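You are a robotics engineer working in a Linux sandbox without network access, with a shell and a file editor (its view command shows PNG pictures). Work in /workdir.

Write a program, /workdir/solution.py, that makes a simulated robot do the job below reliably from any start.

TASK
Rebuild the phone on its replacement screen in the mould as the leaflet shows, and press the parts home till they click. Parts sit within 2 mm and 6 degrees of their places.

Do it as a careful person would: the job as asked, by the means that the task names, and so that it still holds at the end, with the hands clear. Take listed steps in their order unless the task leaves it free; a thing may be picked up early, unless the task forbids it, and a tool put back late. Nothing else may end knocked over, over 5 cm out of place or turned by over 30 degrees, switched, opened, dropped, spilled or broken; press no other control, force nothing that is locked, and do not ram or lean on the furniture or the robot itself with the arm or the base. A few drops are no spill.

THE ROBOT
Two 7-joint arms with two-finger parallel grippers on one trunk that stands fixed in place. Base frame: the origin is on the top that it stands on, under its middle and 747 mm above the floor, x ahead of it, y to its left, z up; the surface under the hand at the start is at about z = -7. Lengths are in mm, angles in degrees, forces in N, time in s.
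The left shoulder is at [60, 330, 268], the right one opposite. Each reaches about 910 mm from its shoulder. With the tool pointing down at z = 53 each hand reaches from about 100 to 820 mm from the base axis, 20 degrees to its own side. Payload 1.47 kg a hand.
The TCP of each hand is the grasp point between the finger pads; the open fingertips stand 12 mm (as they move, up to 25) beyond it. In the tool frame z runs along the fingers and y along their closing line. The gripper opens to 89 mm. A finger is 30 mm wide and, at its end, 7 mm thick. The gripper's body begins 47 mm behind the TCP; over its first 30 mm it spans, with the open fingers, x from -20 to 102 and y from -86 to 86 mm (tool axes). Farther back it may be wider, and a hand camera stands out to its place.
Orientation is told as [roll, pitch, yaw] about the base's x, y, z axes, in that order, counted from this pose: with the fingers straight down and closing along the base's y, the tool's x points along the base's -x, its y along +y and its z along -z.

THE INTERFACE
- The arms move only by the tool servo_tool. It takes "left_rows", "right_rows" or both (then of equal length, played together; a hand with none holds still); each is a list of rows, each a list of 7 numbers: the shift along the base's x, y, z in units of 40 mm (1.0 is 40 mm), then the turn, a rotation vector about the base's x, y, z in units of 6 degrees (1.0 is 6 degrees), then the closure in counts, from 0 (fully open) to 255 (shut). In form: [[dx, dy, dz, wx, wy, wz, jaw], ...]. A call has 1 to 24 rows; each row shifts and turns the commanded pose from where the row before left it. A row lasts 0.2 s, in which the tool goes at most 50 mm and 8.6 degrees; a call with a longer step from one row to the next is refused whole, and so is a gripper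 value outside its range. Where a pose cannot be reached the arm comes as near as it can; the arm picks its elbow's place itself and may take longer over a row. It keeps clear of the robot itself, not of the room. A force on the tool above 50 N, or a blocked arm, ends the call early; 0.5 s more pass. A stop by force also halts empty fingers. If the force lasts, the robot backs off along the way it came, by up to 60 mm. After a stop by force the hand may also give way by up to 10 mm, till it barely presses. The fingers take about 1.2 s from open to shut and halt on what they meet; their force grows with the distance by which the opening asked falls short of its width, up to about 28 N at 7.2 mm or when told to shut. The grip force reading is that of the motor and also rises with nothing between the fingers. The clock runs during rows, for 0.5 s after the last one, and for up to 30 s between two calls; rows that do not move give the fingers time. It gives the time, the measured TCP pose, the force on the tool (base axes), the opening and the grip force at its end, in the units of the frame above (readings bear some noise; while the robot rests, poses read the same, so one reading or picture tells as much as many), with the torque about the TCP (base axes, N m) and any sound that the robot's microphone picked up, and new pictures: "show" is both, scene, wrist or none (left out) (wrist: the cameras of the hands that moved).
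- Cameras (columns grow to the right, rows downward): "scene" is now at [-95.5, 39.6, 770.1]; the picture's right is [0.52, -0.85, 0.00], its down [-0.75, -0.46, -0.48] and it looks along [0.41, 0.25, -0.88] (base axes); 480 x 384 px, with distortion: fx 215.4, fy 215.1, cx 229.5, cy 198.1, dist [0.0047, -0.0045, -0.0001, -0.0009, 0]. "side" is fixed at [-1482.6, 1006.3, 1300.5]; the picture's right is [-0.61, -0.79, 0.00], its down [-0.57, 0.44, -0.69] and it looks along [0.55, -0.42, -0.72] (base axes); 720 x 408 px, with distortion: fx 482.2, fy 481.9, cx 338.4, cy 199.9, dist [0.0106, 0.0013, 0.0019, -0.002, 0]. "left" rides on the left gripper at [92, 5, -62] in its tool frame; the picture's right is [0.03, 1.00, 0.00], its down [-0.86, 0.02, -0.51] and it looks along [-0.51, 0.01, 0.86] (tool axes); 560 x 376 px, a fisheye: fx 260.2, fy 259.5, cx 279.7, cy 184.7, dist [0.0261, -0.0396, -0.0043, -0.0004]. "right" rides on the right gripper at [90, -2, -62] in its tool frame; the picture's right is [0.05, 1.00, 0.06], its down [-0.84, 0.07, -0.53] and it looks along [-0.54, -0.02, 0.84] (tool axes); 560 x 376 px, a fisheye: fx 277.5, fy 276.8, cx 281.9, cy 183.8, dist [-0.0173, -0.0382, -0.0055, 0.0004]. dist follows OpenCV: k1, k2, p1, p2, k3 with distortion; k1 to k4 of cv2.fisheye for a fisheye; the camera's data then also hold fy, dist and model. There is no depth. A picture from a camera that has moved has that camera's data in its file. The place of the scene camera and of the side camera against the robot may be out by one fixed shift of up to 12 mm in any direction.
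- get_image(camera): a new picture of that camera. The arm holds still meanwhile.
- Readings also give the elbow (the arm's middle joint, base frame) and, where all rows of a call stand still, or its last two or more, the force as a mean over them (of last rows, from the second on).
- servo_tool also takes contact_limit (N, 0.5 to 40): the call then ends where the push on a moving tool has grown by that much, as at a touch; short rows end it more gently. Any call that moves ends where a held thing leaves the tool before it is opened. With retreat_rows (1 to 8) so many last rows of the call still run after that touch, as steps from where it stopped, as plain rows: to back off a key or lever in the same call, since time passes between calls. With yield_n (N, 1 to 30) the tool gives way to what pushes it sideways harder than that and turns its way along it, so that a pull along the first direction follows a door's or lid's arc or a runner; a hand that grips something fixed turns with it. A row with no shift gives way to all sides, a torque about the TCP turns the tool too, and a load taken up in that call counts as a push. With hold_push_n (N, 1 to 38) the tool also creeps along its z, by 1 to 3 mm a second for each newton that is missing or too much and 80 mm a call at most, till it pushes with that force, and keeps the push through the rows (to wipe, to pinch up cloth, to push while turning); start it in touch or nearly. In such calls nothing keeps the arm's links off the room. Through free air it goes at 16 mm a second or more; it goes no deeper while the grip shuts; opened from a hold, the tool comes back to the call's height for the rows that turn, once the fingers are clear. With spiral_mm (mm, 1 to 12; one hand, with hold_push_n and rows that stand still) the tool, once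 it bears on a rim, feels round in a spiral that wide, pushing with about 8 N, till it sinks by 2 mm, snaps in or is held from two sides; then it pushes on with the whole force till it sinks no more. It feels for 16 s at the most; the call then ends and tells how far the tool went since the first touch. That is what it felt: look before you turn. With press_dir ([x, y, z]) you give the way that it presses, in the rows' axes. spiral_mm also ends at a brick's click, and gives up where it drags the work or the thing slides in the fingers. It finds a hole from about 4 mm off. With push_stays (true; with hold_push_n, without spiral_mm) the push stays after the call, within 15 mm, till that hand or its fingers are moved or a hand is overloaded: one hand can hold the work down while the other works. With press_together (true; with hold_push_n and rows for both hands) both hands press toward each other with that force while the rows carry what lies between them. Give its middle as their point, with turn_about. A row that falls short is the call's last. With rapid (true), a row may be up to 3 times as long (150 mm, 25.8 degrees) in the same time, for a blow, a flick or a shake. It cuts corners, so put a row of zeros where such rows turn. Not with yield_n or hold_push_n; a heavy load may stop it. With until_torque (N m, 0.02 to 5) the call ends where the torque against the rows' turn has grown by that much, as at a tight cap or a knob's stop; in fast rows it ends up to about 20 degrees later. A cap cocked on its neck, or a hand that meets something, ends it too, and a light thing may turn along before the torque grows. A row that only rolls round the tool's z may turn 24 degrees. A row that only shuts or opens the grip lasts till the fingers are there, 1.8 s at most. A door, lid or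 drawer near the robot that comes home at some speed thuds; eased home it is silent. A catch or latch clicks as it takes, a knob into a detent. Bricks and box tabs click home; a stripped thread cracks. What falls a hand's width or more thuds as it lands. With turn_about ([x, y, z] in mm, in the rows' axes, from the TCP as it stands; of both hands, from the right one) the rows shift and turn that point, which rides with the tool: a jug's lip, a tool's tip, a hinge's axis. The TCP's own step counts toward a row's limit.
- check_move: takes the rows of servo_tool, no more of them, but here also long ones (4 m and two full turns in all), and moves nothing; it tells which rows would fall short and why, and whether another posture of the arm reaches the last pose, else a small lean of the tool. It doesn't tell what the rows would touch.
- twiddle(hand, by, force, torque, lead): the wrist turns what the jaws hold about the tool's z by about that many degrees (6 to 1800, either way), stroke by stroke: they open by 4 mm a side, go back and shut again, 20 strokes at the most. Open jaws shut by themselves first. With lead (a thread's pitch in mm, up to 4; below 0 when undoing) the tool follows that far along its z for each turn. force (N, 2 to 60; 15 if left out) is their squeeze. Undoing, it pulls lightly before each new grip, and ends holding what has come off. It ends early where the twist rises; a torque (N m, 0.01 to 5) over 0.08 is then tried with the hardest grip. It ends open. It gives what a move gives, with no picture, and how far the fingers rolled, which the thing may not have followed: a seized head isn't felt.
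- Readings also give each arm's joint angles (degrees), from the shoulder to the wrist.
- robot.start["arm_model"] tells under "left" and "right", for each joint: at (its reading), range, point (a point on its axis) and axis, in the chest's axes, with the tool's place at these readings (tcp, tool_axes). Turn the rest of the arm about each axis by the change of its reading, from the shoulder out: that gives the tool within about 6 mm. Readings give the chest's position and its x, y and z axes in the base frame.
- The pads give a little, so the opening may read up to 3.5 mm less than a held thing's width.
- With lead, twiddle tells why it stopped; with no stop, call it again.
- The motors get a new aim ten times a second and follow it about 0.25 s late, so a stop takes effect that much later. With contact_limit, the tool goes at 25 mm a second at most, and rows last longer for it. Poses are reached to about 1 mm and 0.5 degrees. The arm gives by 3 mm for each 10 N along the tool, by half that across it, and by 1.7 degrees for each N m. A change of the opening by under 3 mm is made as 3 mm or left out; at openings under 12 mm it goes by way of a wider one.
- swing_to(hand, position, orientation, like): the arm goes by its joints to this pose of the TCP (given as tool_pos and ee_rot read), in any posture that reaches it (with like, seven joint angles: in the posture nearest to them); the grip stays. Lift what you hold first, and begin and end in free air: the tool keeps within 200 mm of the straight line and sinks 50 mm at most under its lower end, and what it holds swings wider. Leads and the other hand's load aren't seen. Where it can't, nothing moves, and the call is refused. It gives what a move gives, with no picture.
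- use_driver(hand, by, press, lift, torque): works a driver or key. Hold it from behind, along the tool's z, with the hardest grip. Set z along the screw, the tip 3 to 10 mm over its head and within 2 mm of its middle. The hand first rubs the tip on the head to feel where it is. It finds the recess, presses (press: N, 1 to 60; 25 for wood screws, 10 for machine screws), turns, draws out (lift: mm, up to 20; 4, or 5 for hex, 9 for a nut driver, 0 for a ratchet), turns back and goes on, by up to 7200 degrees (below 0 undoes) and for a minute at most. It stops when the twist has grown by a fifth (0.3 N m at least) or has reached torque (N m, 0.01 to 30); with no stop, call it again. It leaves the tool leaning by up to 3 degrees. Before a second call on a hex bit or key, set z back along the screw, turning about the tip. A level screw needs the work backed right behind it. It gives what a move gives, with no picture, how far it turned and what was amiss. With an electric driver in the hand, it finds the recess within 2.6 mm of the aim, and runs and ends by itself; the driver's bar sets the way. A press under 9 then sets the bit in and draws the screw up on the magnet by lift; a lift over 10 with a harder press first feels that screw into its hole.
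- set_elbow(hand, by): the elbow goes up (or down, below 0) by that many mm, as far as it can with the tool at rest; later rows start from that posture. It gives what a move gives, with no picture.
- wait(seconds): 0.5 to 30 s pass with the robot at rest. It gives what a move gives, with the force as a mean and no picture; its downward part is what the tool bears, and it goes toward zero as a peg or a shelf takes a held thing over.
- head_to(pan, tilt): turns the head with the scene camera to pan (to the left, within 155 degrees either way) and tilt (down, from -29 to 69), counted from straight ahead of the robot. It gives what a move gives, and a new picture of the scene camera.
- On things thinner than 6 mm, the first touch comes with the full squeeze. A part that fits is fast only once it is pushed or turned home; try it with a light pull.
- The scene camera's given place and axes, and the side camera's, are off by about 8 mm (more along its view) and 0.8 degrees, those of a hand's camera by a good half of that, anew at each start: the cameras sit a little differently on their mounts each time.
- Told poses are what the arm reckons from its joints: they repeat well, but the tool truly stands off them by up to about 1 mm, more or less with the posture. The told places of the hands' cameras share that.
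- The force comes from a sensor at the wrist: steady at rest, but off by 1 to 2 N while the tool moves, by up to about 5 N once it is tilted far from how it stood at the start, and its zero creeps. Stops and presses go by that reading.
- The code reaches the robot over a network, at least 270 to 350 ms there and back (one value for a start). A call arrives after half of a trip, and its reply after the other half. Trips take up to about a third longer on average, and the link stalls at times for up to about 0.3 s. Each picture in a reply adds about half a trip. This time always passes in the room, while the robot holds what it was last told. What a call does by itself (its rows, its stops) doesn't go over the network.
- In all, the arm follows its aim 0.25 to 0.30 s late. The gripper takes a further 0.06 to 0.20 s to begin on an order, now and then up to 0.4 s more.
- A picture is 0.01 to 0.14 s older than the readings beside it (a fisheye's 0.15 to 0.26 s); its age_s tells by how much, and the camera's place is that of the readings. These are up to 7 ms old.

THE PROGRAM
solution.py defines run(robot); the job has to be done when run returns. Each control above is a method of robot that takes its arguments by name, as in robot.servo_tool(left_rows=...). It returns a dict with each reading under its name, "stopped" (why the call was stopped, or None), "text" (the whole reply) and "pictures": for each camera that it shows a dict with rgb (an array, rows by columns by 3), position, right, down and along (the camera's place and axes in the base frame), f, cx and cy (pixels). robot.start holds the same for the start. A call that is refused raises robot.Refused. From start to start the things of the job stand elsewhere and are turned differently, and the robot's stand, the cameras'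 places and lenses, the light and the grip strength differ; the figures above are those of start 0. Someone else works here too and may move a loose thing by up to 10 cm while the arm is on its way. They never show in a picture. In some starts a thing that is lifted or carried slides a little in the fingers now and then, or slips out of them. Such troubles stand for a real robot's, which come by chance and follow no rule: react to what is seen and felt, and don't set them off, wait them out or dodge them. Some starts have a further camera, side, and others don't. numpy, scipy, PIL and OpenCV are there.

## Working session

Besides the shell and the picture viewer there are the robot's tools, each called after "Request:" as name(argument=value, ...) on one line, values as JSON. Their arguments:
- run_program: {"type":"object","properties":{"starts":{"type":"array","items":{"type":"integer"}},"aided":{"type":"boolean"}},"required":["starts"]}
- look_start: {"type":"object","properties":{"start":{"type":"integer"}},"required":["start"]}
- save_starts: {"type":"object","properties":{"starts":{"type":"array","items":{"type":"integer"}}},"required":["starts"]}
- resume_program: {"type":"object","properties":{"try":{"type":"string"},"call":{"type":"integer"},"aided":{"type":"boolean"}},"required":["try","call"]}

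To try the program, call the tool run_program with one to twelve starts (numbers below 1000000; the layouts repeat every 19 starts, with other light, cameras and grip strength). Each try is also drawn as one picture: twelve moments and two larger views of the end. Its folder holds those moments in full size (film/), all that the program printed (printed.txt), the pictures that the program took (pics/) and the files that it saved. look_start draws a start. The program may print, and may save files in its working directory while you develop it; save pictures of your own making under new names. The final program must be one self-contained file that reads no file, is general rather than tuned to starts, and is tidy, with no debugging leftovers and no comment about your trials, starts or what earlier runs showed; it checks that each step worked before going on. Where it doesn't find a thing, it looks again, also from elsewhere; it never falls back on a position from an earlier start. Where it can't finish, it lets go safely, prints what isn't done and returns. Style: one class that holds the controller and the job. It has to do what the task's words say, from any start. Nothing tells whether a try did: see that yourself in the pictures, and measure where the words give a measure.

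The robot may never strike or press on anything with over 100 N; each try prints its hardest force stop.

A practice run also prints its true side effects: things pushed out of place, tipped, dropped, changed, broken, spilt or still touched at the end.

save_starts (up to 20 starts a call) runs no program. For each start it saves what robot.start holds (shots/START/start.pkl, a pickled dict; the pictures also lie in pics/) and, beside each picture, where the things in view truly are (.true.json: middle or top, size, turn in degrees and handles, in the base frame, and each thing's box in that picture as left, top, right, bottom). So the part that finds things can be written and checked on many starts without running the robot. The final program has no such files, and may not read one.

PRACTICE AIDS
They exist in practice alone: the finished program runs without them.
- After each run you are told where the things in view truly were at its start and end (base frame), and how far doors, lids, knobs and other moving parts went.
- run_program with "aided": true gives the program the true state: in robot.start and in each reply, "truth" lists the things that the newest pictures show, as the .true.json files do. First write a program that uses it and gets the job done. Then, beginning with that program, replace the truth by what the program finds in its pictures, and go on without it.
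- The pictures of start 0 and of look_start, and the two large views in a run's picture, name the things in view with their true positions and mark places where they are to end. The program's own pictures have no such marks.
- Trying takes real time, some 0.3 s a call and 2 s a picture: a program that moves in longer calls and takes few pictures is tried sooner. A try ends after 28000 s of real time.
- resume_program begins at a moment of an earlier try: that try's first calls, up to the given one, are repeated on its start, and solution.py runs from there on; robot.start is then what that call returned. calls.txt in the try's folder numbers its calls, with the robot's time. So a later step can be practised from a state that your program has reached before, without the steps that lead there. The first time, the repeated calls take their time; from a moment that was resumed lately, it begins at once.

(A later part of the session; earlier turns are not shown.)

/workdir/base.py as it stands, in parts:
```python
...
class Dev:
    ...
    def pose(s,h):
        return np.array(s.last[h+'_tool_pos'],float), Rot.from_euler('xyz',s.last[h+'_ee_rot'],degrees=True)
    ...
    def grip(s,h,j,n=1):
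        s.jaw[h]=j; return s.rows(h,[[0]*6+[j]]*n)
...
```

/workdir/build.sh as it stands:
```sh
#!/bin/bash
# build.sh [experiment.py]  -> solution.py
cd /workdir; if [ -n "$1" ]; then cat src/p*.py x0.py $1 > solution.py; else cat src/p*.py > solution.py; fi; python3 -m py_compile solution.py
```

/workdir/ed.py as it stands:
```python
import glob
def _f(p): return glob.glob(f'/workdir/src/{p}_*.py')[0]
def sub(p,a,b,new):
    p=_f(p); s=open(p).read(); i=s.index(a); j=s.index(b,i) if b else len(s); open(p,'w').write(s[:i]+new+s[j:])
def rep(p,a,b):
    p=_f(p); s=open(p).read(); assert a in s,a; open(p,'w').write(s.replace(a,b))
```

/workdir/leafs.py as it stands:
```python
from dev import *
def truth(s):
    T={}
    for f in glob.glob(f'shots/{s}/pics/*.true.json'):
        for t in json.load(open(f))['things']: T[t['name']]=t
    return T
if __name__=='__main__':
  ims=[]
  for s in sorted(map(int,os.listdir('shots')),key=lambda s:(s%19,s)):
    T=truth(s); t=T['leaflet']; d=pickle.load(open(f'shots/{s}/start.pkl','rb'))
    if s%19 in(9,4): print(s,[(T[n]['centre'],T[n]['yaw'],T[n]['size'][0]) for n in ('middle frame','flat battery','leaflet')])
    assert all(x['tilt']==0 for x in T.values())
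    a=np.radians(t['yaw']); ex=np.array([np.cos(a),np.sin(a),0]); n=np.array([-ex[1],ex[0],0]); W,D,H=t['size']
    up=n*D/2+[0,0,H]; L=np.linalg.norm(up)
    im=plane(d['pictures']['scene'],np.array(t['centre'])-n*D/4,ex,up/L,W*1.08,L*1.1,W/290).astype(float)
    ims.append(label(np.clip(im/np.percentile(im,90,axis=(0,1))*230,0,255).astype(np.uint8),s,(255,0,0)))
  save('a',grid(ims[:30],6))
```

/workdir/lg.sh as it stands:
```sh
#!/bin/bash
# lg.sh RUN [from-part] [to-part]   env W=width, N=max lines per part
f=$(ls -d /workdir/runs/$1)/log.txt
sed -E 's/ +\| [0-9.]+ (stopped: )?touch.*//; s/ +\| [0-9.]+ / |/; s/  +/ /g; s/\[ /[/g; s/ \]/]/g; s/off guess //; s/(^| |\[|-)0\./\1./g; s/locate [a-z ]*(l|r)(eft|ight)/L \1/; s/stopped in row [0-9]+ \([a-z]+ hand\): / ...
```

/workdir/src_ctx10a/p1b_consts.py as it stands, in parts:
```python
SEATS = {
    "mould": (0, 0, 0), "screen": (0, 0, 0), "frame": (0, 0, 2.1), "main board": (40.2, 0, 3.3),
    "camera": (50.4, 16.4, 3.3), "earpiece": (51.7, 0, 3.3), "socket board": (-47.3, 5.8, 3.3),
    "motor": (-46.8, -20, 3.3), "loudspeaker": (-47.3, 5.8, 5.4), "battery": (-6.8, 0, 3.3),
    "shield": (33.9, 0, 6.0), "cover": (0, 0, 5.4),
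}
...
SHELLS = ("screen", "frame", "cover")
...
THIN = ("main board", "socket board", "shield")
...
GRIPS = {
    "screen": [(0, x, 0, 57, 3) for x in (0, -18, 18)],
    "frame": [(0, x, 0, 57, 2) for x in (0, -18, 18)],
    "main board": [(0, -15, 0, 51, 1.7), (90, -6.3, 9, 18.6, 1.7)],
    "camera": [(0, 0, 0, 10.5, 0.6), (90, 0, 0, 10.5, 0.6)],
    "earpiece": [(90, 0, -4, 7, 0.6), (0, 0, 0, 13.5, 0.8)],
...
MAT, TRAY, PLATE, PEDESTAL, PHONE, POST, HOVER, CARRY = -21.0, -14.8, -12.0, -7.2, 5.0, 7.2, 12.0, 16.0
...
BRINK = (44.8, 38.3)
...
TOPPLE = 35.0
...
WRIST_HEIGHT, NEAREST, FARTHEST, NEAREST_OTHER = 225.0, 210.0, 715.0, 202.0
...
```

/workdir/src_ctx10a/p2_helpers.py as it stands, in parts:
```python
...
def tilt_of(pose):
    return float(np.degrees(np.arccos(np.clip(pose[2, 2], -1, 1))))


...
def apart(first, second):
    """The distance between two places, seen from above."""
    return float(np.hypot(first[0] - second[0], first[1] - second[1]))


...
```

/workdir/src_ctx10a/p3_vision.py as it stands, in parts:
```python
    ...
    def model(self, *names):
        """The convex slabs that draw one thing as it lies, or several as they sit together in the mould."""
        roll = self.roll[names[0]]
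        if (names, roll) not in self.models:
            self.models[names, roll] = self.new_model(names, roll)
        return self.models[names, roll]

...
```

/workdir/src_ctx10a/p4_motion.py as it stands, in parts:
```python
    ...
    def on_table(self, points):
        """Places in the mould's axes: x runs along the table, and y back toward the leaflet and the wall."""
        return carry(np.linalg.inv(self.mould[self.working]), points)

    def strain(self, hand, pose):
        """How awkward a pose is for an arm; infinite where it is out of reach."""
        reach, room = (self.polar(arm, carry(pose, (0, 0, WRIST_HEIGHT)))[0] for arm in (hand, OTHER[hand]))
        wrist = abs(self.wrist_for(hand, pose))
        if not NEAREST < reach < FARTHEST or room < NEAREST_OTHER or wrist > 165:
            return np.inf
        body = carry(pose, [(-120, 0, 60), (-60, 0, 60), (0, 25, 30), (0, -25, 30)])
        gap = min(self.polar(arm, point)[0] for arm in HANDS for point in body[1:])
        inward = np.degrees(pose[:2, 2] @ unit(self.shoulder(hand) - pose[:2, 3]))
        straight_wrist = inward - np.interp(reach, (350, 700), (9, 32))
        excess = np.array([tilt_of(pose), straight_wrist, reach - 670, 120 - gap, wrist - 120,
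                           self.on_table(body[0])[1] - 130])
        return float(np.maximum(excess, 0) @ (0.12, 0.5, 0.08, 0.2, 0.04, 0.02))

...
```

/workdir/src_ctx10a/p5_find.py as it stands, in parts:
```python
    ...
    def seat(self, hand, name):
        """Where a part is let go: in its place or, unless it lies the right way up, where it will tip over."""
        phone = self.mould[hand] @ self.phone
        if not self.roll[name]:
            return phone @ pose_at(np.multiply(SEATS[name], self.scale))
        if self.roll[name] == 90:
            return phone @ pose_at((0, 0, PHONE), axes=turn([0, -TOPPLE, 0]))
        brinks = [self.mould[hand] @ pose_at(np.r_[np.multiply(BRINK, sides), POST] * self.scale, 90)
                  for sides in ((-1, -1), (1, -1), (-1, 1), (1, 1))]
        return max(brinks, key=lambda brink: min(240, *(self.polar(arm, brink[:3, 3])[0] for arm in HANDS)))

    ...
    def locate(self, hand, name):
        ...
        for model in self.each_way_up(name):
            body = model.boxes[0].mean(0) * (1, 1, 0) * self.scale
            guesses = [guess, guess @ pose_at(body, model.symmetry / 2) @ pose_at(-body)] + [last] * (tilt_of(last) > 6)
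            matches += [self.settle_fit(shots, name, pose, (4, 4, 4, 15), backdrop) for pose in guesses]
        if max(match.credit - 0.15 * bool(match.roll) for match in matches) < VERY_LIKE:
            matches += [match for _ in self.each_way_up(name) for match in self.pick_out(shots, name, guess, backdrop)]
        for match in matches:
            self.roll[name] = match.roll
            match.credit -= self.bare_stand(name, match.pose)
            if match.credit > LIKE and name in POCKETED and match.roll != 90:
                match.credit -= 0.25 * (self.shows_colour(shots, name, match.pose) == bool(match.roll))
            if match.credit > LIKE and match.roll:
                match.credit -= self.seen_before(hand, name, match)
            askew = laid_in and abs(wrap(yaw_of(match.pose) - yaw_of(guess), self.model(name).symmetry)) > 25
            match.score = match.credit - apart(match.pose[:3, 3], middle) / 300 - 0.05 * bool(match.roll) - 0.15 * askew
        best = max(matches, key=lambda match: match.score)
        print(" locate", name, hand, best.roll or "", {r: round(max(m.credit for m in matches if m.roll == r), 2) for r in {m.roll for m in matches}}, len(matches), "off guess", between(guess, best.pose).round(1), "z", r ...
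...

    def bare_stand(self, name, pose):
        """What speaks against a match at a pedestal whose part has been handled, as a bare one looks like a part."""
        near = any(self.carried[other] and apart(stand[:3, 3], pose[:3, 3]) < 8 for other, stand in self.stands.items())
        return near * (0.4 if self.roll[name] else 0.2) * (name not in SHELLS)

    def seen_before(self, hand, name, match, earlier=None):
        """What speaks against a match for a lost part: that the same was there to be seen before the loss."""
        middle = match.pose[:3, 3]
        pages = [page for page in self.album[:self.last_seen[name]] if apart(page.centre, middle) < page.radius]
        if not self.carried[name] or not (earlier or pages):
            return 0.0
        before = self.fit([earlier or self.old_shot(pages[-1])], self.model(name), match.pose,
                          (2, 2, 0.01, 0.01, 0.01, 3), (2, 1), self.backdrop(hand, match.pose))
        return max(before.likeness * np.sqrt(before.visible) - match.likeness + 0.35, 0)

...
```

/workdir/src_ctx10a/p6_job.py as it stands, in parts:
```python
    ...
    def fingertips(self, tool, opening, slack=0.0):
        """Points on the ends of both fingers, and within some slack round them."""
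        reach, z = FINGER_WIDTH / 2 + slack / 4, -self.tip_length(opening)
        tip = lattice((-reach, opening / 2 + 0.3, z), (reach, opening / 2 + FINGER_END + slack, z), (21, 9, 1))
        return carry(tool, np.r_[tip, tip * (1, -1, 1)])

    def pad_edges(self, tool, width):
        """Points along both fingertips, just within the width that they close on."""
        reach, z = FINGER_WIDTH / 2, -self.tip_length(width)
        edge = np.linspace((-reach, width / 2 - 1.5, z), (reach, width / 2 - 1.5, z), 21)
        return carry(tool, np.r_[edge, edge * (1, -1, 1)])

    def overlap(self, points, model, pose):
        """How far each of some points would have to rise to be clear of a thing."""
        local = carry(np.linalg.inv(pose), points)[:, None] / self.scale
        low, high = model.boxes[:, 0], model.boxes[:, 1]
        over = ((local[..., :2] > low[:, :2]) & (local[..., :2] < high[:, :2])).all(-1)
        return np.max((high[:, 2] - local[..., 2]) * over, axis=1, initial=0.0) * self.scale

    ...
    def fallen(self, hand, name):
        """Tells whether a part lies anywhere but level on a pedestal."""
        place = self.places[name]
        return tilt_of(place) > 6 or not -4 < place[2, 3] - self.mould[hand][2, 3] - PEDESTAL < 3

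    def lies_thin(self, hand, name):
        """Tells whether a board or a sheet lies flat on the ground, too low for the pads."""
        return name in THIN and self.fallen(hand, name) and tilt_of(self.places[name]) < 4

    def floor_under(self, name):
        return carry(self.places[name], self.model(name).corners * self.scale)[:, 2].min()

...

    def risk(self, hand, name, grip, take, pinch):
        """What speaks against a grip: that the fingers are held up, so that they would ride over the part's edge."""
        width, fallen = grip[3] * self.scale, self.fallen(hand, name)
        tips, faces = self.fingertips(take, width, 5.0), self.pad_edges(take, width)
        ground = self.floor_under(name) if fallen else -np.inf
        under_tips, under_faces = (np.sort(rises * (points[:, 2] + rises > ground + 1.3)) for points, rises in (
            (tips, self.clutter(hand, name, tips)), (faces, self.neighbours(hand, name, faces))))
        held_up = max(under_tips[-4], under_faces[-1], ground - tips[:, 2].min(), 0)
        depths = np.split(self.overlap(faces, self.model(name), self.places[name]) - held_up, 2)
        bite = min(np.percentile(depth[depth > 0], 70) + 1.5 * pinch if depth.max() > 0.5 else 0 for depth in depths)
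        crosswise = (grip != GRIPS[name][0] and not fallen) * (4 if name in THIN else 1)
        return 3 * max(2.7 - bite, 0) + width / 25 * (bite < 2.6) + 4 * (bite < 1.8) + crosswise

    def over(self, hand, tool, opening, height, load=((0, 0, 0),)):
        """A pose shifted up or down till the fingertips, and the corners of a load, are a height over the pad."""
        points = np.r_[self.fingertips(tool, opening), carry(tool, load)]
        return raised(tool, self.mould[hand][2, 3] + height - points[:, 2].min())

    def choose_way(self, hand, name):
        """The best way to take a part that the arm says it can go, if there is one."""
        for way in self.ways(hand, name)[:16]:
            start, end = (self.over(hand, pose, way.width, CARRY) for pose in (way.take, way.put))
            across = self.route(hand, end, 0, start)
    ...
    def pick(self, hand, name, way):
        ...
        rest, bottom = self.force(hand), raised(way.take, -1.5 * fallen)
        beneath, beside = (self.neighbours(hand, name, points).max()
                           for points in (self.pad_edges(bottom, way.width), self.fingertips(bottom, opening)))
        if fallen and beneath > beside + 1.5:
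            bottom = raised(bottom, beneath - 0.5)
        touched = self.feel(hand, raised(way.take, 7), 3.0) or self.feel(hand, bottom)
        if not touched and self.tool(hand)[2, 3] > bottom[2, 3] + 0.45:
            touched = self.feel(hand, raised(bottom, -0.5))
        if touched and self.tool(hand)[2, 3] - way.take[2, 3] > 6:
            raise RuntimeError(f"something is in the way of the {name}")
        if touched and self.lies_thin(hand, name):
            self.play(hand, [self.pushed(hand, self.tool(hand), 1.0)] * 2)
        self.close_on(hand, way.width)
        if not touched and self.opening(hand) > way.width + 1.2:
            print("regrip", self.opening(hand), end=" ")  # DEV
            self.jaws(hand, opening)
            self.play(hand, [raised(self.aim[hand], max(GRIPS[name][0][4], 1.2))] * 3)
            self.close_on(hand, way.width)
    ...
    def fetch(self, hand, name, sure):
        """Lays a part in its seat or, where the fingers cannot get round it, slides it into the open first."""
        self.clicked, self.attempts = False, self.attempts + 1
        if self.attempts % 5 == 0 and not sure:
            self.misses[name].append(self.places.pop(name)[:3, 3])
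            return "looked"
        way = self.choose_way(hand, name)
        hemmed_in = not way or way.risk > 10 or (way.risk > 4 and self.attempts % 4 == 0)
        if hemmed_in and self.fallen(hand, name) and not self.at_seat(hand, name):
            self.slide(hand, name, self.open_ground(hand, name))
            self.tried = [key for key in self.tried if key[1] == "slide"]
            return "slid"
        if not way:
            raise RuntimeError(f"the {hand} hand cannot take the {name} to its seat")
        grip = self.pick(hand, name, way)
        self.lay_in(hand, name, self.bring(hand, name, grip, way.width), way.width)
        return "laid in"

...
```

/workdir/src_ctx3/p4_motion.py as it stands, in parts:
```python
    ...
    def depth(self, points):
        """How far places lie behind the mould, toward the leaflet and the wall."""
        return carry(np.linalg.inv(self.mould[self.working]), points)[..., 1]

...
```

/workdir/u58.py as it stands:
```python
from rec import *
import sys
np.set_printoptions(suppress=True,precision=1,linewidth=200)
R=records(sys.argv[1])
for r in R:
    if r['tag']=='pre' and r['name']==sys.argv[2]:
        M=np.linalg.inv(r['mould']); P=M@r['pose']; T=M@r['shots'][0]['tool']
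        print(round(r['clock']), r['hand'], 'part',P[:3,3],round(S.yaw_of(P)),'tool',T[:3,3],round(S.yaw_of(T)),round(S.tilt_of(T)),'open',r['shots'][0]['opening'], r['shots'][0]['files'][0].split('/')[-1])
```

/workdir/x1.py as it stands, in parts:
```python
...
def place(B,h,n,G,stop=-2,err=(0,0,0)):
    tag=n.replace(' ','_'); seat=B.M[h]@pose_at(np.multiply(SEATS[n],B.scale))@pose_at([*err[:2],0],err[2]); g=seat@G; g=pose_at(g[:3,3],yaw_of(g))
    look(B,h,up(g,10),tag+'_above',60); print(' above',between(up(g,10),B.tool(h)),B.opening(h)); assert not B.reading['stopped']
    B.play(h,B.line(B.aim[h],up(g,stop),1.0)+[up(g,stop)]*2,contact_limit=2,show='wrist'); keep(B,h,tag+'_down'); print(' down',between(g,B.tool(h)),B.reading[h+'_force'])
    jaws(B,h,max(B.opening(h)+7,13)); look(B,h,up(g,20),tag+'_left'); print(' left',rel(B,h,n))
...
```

View /workdir/v/a.png

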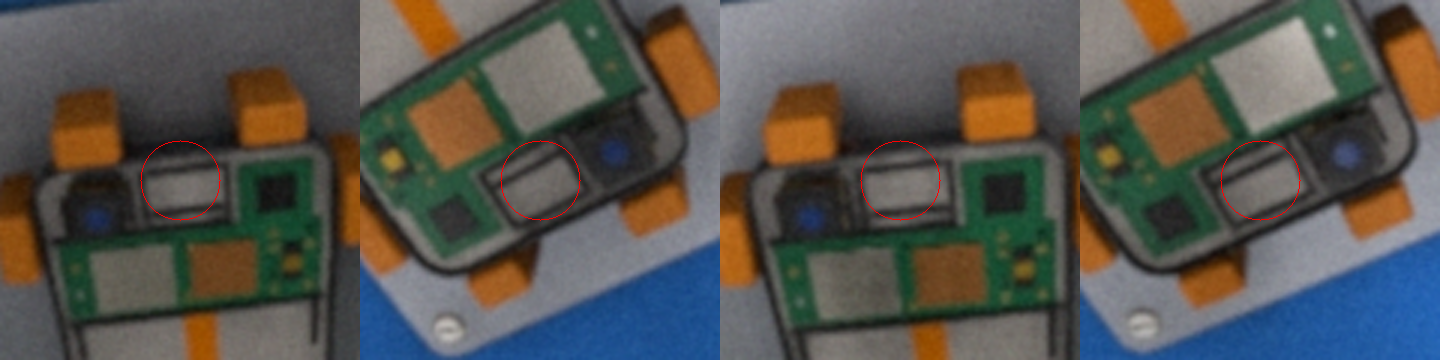

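```bash
cd /workdir && N=30 W=150 ./lg.sh 048_start117 socket motor; python3 u58.py 048_start117 "socket board" | head -5; grep -n '"socket board": \[' -A 8 src/p1_models.py; grep -n "def new_model" -A 32 src/p*.py | cut -d- -f3- 
```

```text
== socket board 1057.0
 L l {0: .91} 2 [1. .2 -.2 . -. -3.9] z -7.21
FORCED FLIP False
 way left (0,180,0,0,0,0,.4,0) .2 risk .0 r 468 252
 ll .73 1.0 [.14 -.07 .09] grip False [.21 .21 .21] 35.6 35.6 [.1 -.1 -.1] lifted 35.6 [.2 .1 -.2]
 held .8 .9 [.54 .03 -.13 . -. .36] put 0 False [.11 .21 .16] fall .0
 L l 180 {0: .21,180: .78} 8 [-30.2 7.1 -7.5 -. . 177.1] z -22.23
 L l 180 {0: .23,180: .82} 9 [.1 -.3 -.1 . . .2] z -22.28
 way left (0,180,0,180,0,0,.3,0) 3.3 risk 3.1 r 227 253
 ll .64 1.0 [-.11 -.13 -.03] grip True [-.56 -.39 2.83] 35.6 35.3 [-2.2 .2 6.3] |the held thing left the tool
lifted 35.3 [.1 -.3 .1]
TA: the fingers missed the socket board.
 L l 180 {0: .23,180: .81} 9 [-1. -.3 -.2 . . -.1] z -22.42
 way left (0,180,9,180,0,0,.0,0) 5.2 risk 3.1 r 220 244
 ll .8 1.0 [-.04 -.07 -.05] grip True [-.37 -.6 3.13] 35.6 35.3 [-1.2 .2 6.7] |the held thing left the tool
lifted 33.5 [.3 . .2]
TA: the fingers missed the socket board.
 L l 180 {0: .23,180: .79} 8 [-.4 -.2 .2 . . -.2] z -22.28
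 way left (0,180,13,180,0,0,.0,0) 7.0 risk 3.1 r 217 240
 ll .82 1.0 [-.02 .02 -.02] |the force on the tool passed its limit at 50 N
grip True [-1.54 -.61 5.18] 35.6 30.4 [-1.6 .5 5.7] lifted .0 [-.1 .1 -.1]
TA: the fingers missed the socket board.
 L l 180 {0: .23,180: .84} 9 [.7 -2.1 -.2 . . .1] z -22.41
 way left (0,180,17,180,0,0,.0,0) 8.7 risk 3.1 r 214 236
 ll .86 1.0 [.21 .11 -.] grip True [.61 -.42 3.19] 35.6 35.3 [-.1 1.3 6.1] |the held thing left the tool
lifted 33.5 [-.2 . .]
TA: the fingers missed the socket board.
 L r 180 {0: .21,180: .56} 9 [-1.1 -.8 .5 -. -. -.3] z -22.04
 sighting 18 .69 [266. 233. 25.] 180
 L l 180 {0: -.05,180: .78} 9 [10.1 -29.4 -27.7 . . -.7] z -22.22
1093 left part [-340.5    2.9   -7.2] 172 tool [-340.4    3.4   35.3] -9 0 open 43.1 404_left.png
1159 left part [-52.6 -69.3 -22.3] 87 tool [-53.  -69.4  35.3] -93 0 open 42.8 425_left.png
1201 left part [-52.9 -68.2 -22.4] 87 tool [-54.5 -77.   34.9] -92 0 open 42.5 439_left.png
1243 left part [-53.2 -67.8 -22.3] 87 tool [-54.2 -80.5  35.7] -93 0 open 43.7 454_left.png
1287 left part [-55.5 -67.9 -22.4] 87 tool [-56.1 -85.5  34.6] -93 0 open 44.0 470_left.png
80:    "socket board": [
81-        ("blue", -8.6, 8.6, -17.4, 17.4, 0, 1.2, 0.7),
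82-        ("steel", -8.8, -1, -10.5, -1.6, 1.2, 2.1, 0),
83-        ("black", 3, 6.8, 2.4, 12.4, 1.2, 1.9, 0),
84-        ("gold", 3.8, 6, 2.9, 11.8, 1.9, 1.9, 0),
85-        ("label", -3.3, -1.7, 9.1, 10.1, 1.2, 1.2, 0),
86-        ("label", -6.5, -4.9, 5.7, 6.7, 1.2, 1.2, 0),
87-        ("label", -3.3, -1.7, 2.2, 3.2, 1.2, 1.2, 0),
88-    ],
src/p3_vision.py:88:    def new_model(names, roll):
        slabs, paints, axes = [], [], turn([0, roll, 0]).round()
        for name in names:
            shift = SEATS[name] if len(names) > 1 else (0, 0, 0)
            for colour, x0, x1, y0, y1, z0, z1, radius, *wall in SHAPES[name]:
                pieces = [outline(x0, x1, y0, y1, radius)]
                if wall:
                    outer, w = pieces[0], wall[0]
                    inner = outline(x0 + w, x1 - w, y0 + w, y1 - w, radius - w)
                    pieces = [np.array([outer[k - 1], outer[k], inner[k], inner[k - 1]]) for k in range(len(outer))]
                if (name, colour) not in paints:
                    paints.append((name, colour))
                levels = np.linspace(z0, z1, int((z1 - z0) / 3.1) + 2)
                slabs += [SimpleNamespace(corners=np.r_[at_height(piece, high), at_height(piece, low)] + shift,
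                                          paint=paints.index((name, colour)), capped=high == z1, thick=high > low)
                          for low, high in zip(levels, levels[1:]) for piece in pieces]
        slabs.sort(key=lambda slab: round(slab.corners[0, 2], 3))
        corners = np.concatenate([slab.corners for slab in slabs]) @ axes.T
        if roll:
            corners -= (corners[:, 0].min() + corners[:, 0].max()) / 2, 0, corners[:, 2].min()
        for slab, end in zip(slabs, np.cumsum([len(slab.corners) for slab in slabs])):
            slab.span = slice(end - len(slab.corners), end)
        boxes = np.array([(corners[slab.span].min(0), corners[slab.span].max(0)) for slab in slabs if slab.capped])
        shades = (0.5, 1) if roll == 90 else (1, 0.45)
        colours = np.float32([np.multiply(COLOURS[colour], shade) for _, colour in paints for shade in shades])
        return SimpleNamespace(slabs=slabs, corners=corners, boxes=boxes, colours=colours, front=axes[:, 2], roll=roll,
                               face=(np.max if roll else np.median)(boxes[:, 1, 2]),
                               symmetry=360 if roll == 90 else SYMMETRY.get(names[0], 360 - roll),
                               vivid=2.0 if roll else VIVID.get(names[0], 2.0),
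                               glare=GLOSSY.get(names[0], 999), finest=1 + (names[0] in GLOSSY))

    @staticmethod
    def paint(canvas, model, pixels, toward=(0, 0, 1), first=1):
```

```bash
cd /workdir && N=34 W=150 ./lg.sh 048_start113 motor loud
```

```text
== motor 2409.5
 L l {0: .9} 2 [1. 1.8 .3 . -. 2.6] z -6.9
FORCED FLIP True
 way left (0,0,0,330,0,0,.2,0) .7 risk .0 r 213 356
 ll .86 1.0 [-.14 -.15 .] grip False [.33 .01 .91] 9.8 9.7 [-.8 .2 2.8] lifted 9.7 [.1 -.4 .]
 held .6 .8 [-.03 1.34 .03 -. -. -.] put 0 True [-.18 -.06 -.38] fall .0
 L r 90 {0: -.24,90: .53,180: .47} 16 [.8 .4 .8 . -. -4.3] z -13.23
 sighting 11 .8 [259. -225. 6.] 180
 L r 90 {0: -.44,90: .52,180: .36} 14 [-1.8 5. -1.7 . -. -85.7] z -15.89
 sighting 10 .79 [310. 64. 26.] 180
 L r 90 {0: -.16,90: .71,180: .54} 14 [-1.1 -3.1 -13. . -. 173.4] z -7.95
 way right (0,0,0,0,-3,0,.5,38) 19.2 risk 13.5 r 458 412
 ll .67 1.0 [.13 -.01 .] TA: something is in the way of the motor.
 L r 90 {0: -.33,90: .65,180: .64} 14 [-.7 1.6 .4 -. -. -2.3] z -7.62
 way right (0,180,0,0,3,0,.5,38) 21.4 risk 13.5 r 458 412
 ll -.05 1.0 [.17 .11 .01] TA: the motor is no longer seen where it was.
 L r 90 {0: -.37,90: .65,180: .59} 14 [.1 .9 -.1 . -. 2.8] z -7.64
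 way right (0,0,0,0,-3,0,.5,38) 23.7 risk 13.5 r 456 412
 ll .37 1.0 [.02 .24 -.01] TA: something is in the way of the motor.
 L r 90 {0: -.33,90: .66,180: .6} 14 [-.1 .3 -.3 -. -. -1.] z -7.9
 way right (0,180,0,0,3,0,.5,38) 25.9 risk 13.5 r 456 412
 ll -.27 1.0 [.03 .14 .01] TA: the motor is no longer seen where it was.
 L r 90 {0: -.36,90: .63,180: .62} 14 [. .4 .5 -. -. .7] z -7.44
 sighting 11 .76 [293. 80. 26.] 180
 L r 180 {0: .11,90: .42,180: .7} 17 [16.9 -16.3 -2.3 -.8 5.8 -2.8] z 2.93
 way right (1,0,0,0,0,0,.3,0) 13.4 risk 12.5 r 467 425
 rest ('right',4) -1.0 touch 25 -.35 slid [-24. -.1 .] [-5.1 -. -. .2] [. -.8 3.1]
 L r 180 {0: -.1,90: .38,180: .58} 15 [-23.8 -.5 -.5 6.5 -13. -2.7] z 2.46
 way right (1,0,0,210,0,0,.3,0) 14.4 risk 12.5 r 462 425
 rest ('right',4) 5.6 touch 25 2.58 slid [-24. -.1 .] [-9.3 .6 -2. -.2] [.2 -1.5 3.4]
 L r 180 {0: -.5,90: .57,180: .58} 14 [-23.4 10. .5 . -. 1.8] z 2.92
 L r 180 {0: -.12,90: .6,180: .67} 14 [-1.3 -.6 .4 -3.4 12. -7.1] z 3.31
 way right (1,0,0,0,0,0,.3,0) 14.1 risk 12.5 r 469 425
 rest ('right',4) -1.0 touch 25 -1.43 slid [-24. -. -.] [-2.7 -.8 .2 .3] [-.2 .9 -.1]
```

```bash
cd /workdir && python3 - <<'E'
from ed import *
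rep('p6','''        return tilt_of(place) > 6 or not -4 < place[2, 3] - self.mould[hand][2, 3] - PEDESTAL < 3
''','''        height = place[2, 3] - self.mould[hand][2, 3]
        return bool(self.roll[name]) or tilt_of(place) > 6 or not -4 < height - PEDESTAL < 3
''')
sub('p6','''    def risk(self''','''    def over(self''','''    def risk(self, hand, name, grip, take, pinch):
        """What speaks against a grip: that the fingers are held up, so that they would ride over the part's edge."""
        width, fallen = grip[3] * self.scale, self.fallen(hand, name)
        ground = self.floor_under(name) if fallen else -np.inf

        def rises(obstacles, points):
            heights = obstacles(hand, name, points)
            return np.sort(heights * (points[:, 2] + heights > ground + 1.3))

        tips, faces = self.fingertips(take, width, 5.0), self.pad_edges(take, width)
        held_up = max(rises(self.clutter, tips)[-4], rises(self.neighbours, np.r_[tips, faces])[-1],
                      ground - tips[:, 2].min(), 0)
        narrow = fallen and rises(self.neighbours, self.fingertips(take, width, 12.0))[-1] > held_up + 5
        depths = np.split(self.overlap(faces, self.model(name), self.places[name]) - held_up, 2)
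        bite = min(np.percentile(depth[depth > 0], 70) if depth.max() > 0.5 else 0 for depth in depths)
        if bite and self.lies_thin(hand, name) and ground > tips[:, 2].min() - 0.5 and self.roll[name]:
            bite = min(bite, 1.2)
        bite += 1.5 * (pinch and bite > 0)
        crosswise = (grip != GRIPS[name][0] and not fallen) * (4 if name in THIN else 1)
        return 3 * max(2.7 - bite, 0) + width / 25 * (bite < 2.6) + 4 * (bite < 1.8) + crosswise + 2 * narrow

''')
rep('p6','''        if bite and self.lies_thin(hand, name) and ground > tips[:, 2].min() - 0.5 and self.roll[name]:
            bite = min(bite, 1.2)
        bite += 1.5 * (pinch and bite > 0)
''','''        if name in THIN and self.roll[name]:
            bite = min(bite, 1.2)  # An overturned board slopes down to the ground on one side.
        bite += 1.5 * (pinch and bite > 0)
''')
rep('p6','''way.take[2, 3] > 6:
''','''way.take[2, 3] > max(6, self.model(name).corners[:, 2].max()):
''')
rep('p6','''        if self.attempts % 5 == 0 and not sure:''','''        if self.attempts % 5 == 0 and (self.roll[name] or not sure):''')
rep('p6','''(way.risk > 4 and self.attempts % 4 == 0)''','''self.attempts % 4 == 0''')
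rep('p4','''room < NEAREST_OTHER or wrist > 165:''','''room < NEAREST_OTHER or wrist > 165 or tilt_of(pose) > TOPPLE + 1:''')
rep('p5','''np.multiply(BRINK, sides), POST]''','''np.multiply(BRINK, sides), POST + 0.5]''')
sub('p5','''    def bare_stand''','''    def seen_before''','''    def look_alike(self, name, pose):
        """What speaks against a match at a bare pedestal or sunk in an empty pocket, as these look like parts."""
        if any(self.carried[other] and apart(stand[:3, 3], pose[:3, 3]) < 8 for other, stand in self.stands.items()):
            return (0.4 if self.roll[name] else 0.2) * (name not in SHELLS)
        x, y, z = self.on_table(pose[:3, 3])
        return 0.4 * bool(self.roll[name] and abs(x) < 60 and abs(y) < 28 and z < SEATS["battery"][2] - 0.7)

''')
rep('p5','self.bare_stand(','self.look_alike(')
E
sed -i 's/bare_stand/look_alike/g' u*.py; ./build.sh && cat t6.py | head -30 && python3 t6.py 0 8 18 2>&1 | tail -40
```

```text
from leafs import *
MM=pickle.load(open('moulds.pkl','rb'))
for s in map(int,sys.argv[1:]):
    T=truth(s); B=fake(s); B.mould={h:MM[s].copy() for h in S.HANDS}; B.scales={h:T['middle frame']['size'][0]/120 for h in S.HANDS}
    for h in S.HANDS: B.aim[h]=S.pose_at(B.around(h,300,0,470))
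    B.places={k:S.pose_at([*T[n]['centre'][:2],MM[s][2,3]-7.2],T[n]['yaw']) for k,n in NAMES.items() if n in T}; B.stands=dict(B.places)
    o=[]; t=time.time()
    for n in S.ORDER:
        if n in B.places:
            h=B.hand_for(n); B.working=h; w=B.ways(h,n)
            if not w or any(w[0].note[k] for k in (0,4,5,7)): o.append('%s %s '%(n[:4],h[0])+('%.0f: g%d p%d r%d f%g t%d'%(w[0].cost,w[0].note[0],*w[0].note[4:]) if w else 'NONE'))
            B.places[n]=B.seat(h,n); B.fallen=lambda *a: False; h=B.hand_for(n); r=B.resting_poses(h,n,B.seat(h,n))[0]; del B.fallen
            if r.cost>1.5: o.append('[%s %s q%d c%.0f t%d]'%(n[:4],h[0],r.key[3],r.cost,S.tilt_of(r.pose)))
            del B.places[n]
        B.seated.append(n)
    print(s,'%.0fs'%(time.time()-t),' | '.join(o).replace(' p0','').replace(' r0','').replace(' g0',''))
0 9s moto l 4: f4.4 t1
8 18s scre l 6: f9.1 t15 | [scre l q0 c2 t18] | fram l 6: f9.1 t15 | [fram l q0 c2 t18] | main l 9: f13.5 t13 | [main l q2 c2 t17] | came r 4: f5.8 t6 | earp r 5: p3 f4.3 t11 | [earp r q0 c2 t13] | sock l 8: f11.9 t14 | [sock l q2 c2 t18] | moto l 7: p-3 f7.2 t22 | [moto l q2 c3 t24] | loud l 6: f8.5 t14 | [loud l q2 c2 t18] | batt l 6: f9.2 t15 | [batt l q0 c2 t18] | shie l 6: p3 f5.7 t14 | [shie l q2 c2 t17] | cove l 6: f9.1 t15 | [cove l q0 c2 t18]
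18 6s scre l 3: g1 p3 f0 t3 | main l 16: g1 p-24 f6.9 t24 | came l 11: p-24 r3 f6 t24 | batt l 5: p9 f2.8 t9 | shie l 16: g1 p-24 r-3 f5.9 t24 | cove r 4: g2 p-6 f0 t6
```

```bash
cd /workdir && nproc && (for k in "0 1 2 3 4" "5 6 7 8 9" "10 11 12 13 14" "15 16 17 18"; do python3 t6.py $k > /tmp/new_${k%% *}.txt 2>&1 & done; wait); cat src_ctx10a/p*.py > solution.py; (for k in "0 1 2 3 4" "5 6 7 8 9" "10 11 12 13 14" "15 16 17 18"; do python3 t6.py $k > /tmp/old_${k%% *}.txt 2>&1 & done; wait); ./build.sh; diff <(cat /tmp/old_{0,5,10,15}.txt | sed -E 's/ [0-9]+s / /') <(cat /tmp/new_{0,5,10,15}.txt | sed -E 's/ [0-9]+s / /') | cut -c1-300; cat e_drop.py
```

```text
2


class PhoneBuilder(PhoneBuilder):
    cut = False
    dropped = ()

    def bring(self, hand, name, grip, width):
        self.cut = name not in self.dropped and int(self.reading["clock"] * 10) % 3 > 0 and self.polar("left", self.mould["left"][:3, 3])[0] > 190
        self.dropped += (name,)
        return super().bring(hand, name, grip, width)

    def play(self, hand, poses, show=None, **options):
        if self.cut:
            self.cut = False
            rng = np.random.default_rng(int(self.reading["clock"] * 10))
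            far = [k for k, p in enumerate(poses) if apart(p[:3, 3], poses[0][:3, 3]) > 1 and apart(p[:3, 3], poses[-1][:3, 3]) > 1]
            k = int(rng.integers(far[0], far[-1] + 3))
            rows = self.rows_to(hand, poses[:k + 3])
            for row in rows[k - 1:]:
                row[6] = int(255 * (1 - (self.opening(hand) + 10) / FULL_OPENING))
            if len(rows) > 24:
                self.note(self.robot.servo_tool(**{hand + "_rows": rows[:-24]}))
            self.note(self.robot.servo_tool(**{hand + "_rows": rows[-24:]}))
            self.aim[hand] = self.tool(hand)
            self.jaw[hand] = rows[-1][6]
            print("FORCED DROP", k, len(poses))
            return False
        return super().play(hand, poses, show, **options)

    def install(self, name, *a):
        try:
            super().install(name, *a)
        except (RuntimeError, LookupError) as e:
            print("!!! NOT SEATED", name, e)
            if name in ("screen", "frame"): raise
            self.recover(self.working); self.roll[name] = 0; self.places.pop(name, None)

    def check_loose_parts(self):
        pass
```

```bash
cd /workdir && cat > final.sh <<'E'
#!/bin/bash
# final.sh -> solution.py without DEV lines
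cd /workdir; cat src/p*.py | grep -v '# DEV$' > solution.py; python3 -m py_compile solution.py && echo built $(wc -l < solution.py) lines
awk 'length > 120 {print FILENAME": "FNR": "length}' solution.py; python3 -m pyflakes solution.py 2>&1 | head; grep -n "DEV\|pickle\|open(\|truth" solution.py
E
chmod +x final.sh; ./final.sh; cat src/p2_helpers.py
```

```text
built 1696 lines
solution.py: 1078: 121
solution.py: 1466: 122
solution.py: 1508: 128
python3.13: No module named pyflakes


def wrap(angle, period=360.0):
    return (angle + period / 2) % period - period / 2


def unit(vector):
    return vector / np.linalg.norm(vector)


def turn(rotation_vector):
    return Rotation.from_rotvec(rotation_vector, degrees=True).as_matrix()


def pose_at(position, yaw=0.0, axes=None):
    """A 4 x 4 pose from a position and either a yaw or a matrix of axes."""
    pose = np.eye(4)
    pose[:3, :3] = turn([0, 0, yaw]) if axes is None else axes
    pose[:3, 3] = position
    return pose


def carry(pose, points):
    return np.asarray(points, float) @ pose[:3, :3].T + pose[:3, 3]


def yaw_of(pose):
    return float(np.degrees(np.arctan2(pose[1, 0] - pose[0, 1], pose[0, 0] + pose[1, 1])))


def tilt_of(pose):
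    return float(np.degrees(np.arccos(np.clip(pose[2, 2], -1, 1))))


def between(start, end):
    """The shift and the rotation vector that take one pose to another, in the axes of the first."""
    step = np.linalg.inv(start) @ end
    return np.r_[step[:3, 3], Rotation.from_matrix(step[:3, :3]).as_rotvec(degrees=True)]


def moved(pose, twist):
    return pose @ pose_at(twist[:3], axes=turn(twist[3:6]))


def raised(pose, height):
    return pose_at((0, 0, height)) @ pose


def levelled(pose):
    return pose_at(pose[:3, 3], yaw_of(pose))


def apart(first, second):
    """The distance between two places, seen from above."""
    return float(np.hypot(first[0] - second[0], first[1] - second[1]))


def blur(image, sigma):
    return cv2.GaussianBlur(image, (0, 0), sigma)


def contrasts(image, vivid):
    """Brightness and two colour contrasts, the latter with a weight."""
    mix = np.array([[0.33, 0.34, 0.33], [0.8, -0.8, 0.0], [-0.35, -0.35, 0.7]]) * [[1], [vivid], [vivid]]
    return cv2.transform(image.astype(np.float32), mix)


def matte(image, level):
    """Colours less the white that they hold beyond a level, as glare does."""
    return image - np.maximum(np.min(image, axis=-1, keepdims=True) - level, 0)


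def tones(image, vivid):
    """Contrasts on a scale that treats dark and bright things alike."""
    return contrasts(np.sqrt(np.maximum(image, 0) + 4), vivid)


def changes(now, then):
    """Where a picture shows colours that an earlier one from the same place did not show close by."""
    now, then = (tones(blur(image, 1.0), 3.0) for image in (now, then))
    return np.maximum(cv2.erode(then, None) - now, now - cv2.dilate(then, None)).max(-1) > 0.9


def off_colour(first, second, vivid):
    """What it counts against a match that two mean tones differ."""
    return 0.1 * np.maximum(np.abs(first - second) / np.float32([2, 0.4 * vivid, 0.4 * vivid]) - 1, 0).sum(-1)


def agreement(cross, first, second):
    """The correlation of two patterns from their product and their energies; less where one is much stronger."""
    return 1.1 * cross / np.sqrt((first + 0.1 * second) * (second + 0.1 * first) + 1e-6)


def outline(x0, x1, y0, y1, radius):
    """The corners of a rectangle with rounded corners."""
    radius = min(radius, (x1 - x0) / 2, (y1 - y0) / 2)
    centres = [(x1 - radius, y1 - radius), (x0 + radius, y1 - radius),
               (x0 + radius, y0 + radius), (x1 - radius, y0 + radius)]
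    arc = np.linspace(0, np.pi / 2, 1 if radius <= 0 else 3 if radius < 2 else 6)
    return np.array([(x + radius * np.cos(a + k * np.pi / 2), y + radius * np.sin(a + k * np.pi / 2))
                     for k, (x, y) in enumerate(centres) for a in arc])


def at_height(corners, z):
    return np.c_[corners, np.full(len(corners), z)]


def lattice(low, high, counts):
    """Points that fill a box."""
    return np.stack(np.meshgrid(*map(np.linspace, low, high, counts)), -1).reshape(-1, 3)


class PhoneBuilder:
    """The controller of the robot and the job that it does."""

    def __init__(self, robot):
        self.robot = robot
        self.reading = robot.start
        self.aim = {hand: self.tool(hand) for hand in HANDS}
        self.jaw = {hand: 0 for hand in HANDS}
        self.scales = {hand: 1.0 for hand in HANDS}
        self.mount = {camera: np.eye(4) for camera in HANDS + ("scene",)}
        self.gain = {camera: np.ones(3, np.float32) for camera in self.mount}
        self.models = {}
        self.mould = {}
        self.phone = np.eye(4)
        self.places = {}
        self.stands = {}
        self.album = []
        self.close_shots = []
        self.last_seen = {name: 0 for name in ORDER}
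        self.trails = {name: [] for name in ORDER}
        self.misses = {name: [] for name in ORDER}
        self.roll = {name: 0 for name in SHAPES}
        self.carried = {name: False for name in ORDER}
        self.seated = []
        self.attempts = 0
        self.tried = []
        self.clicked = False
        self.working = HANDS[0]
        self.records = []  # DEV
        self.drift = []  # DEV

    @property
    def scale(self):
        """The size of the phone against its drawing, as the working hand measures it."""
        return self.scales[self.working]
```

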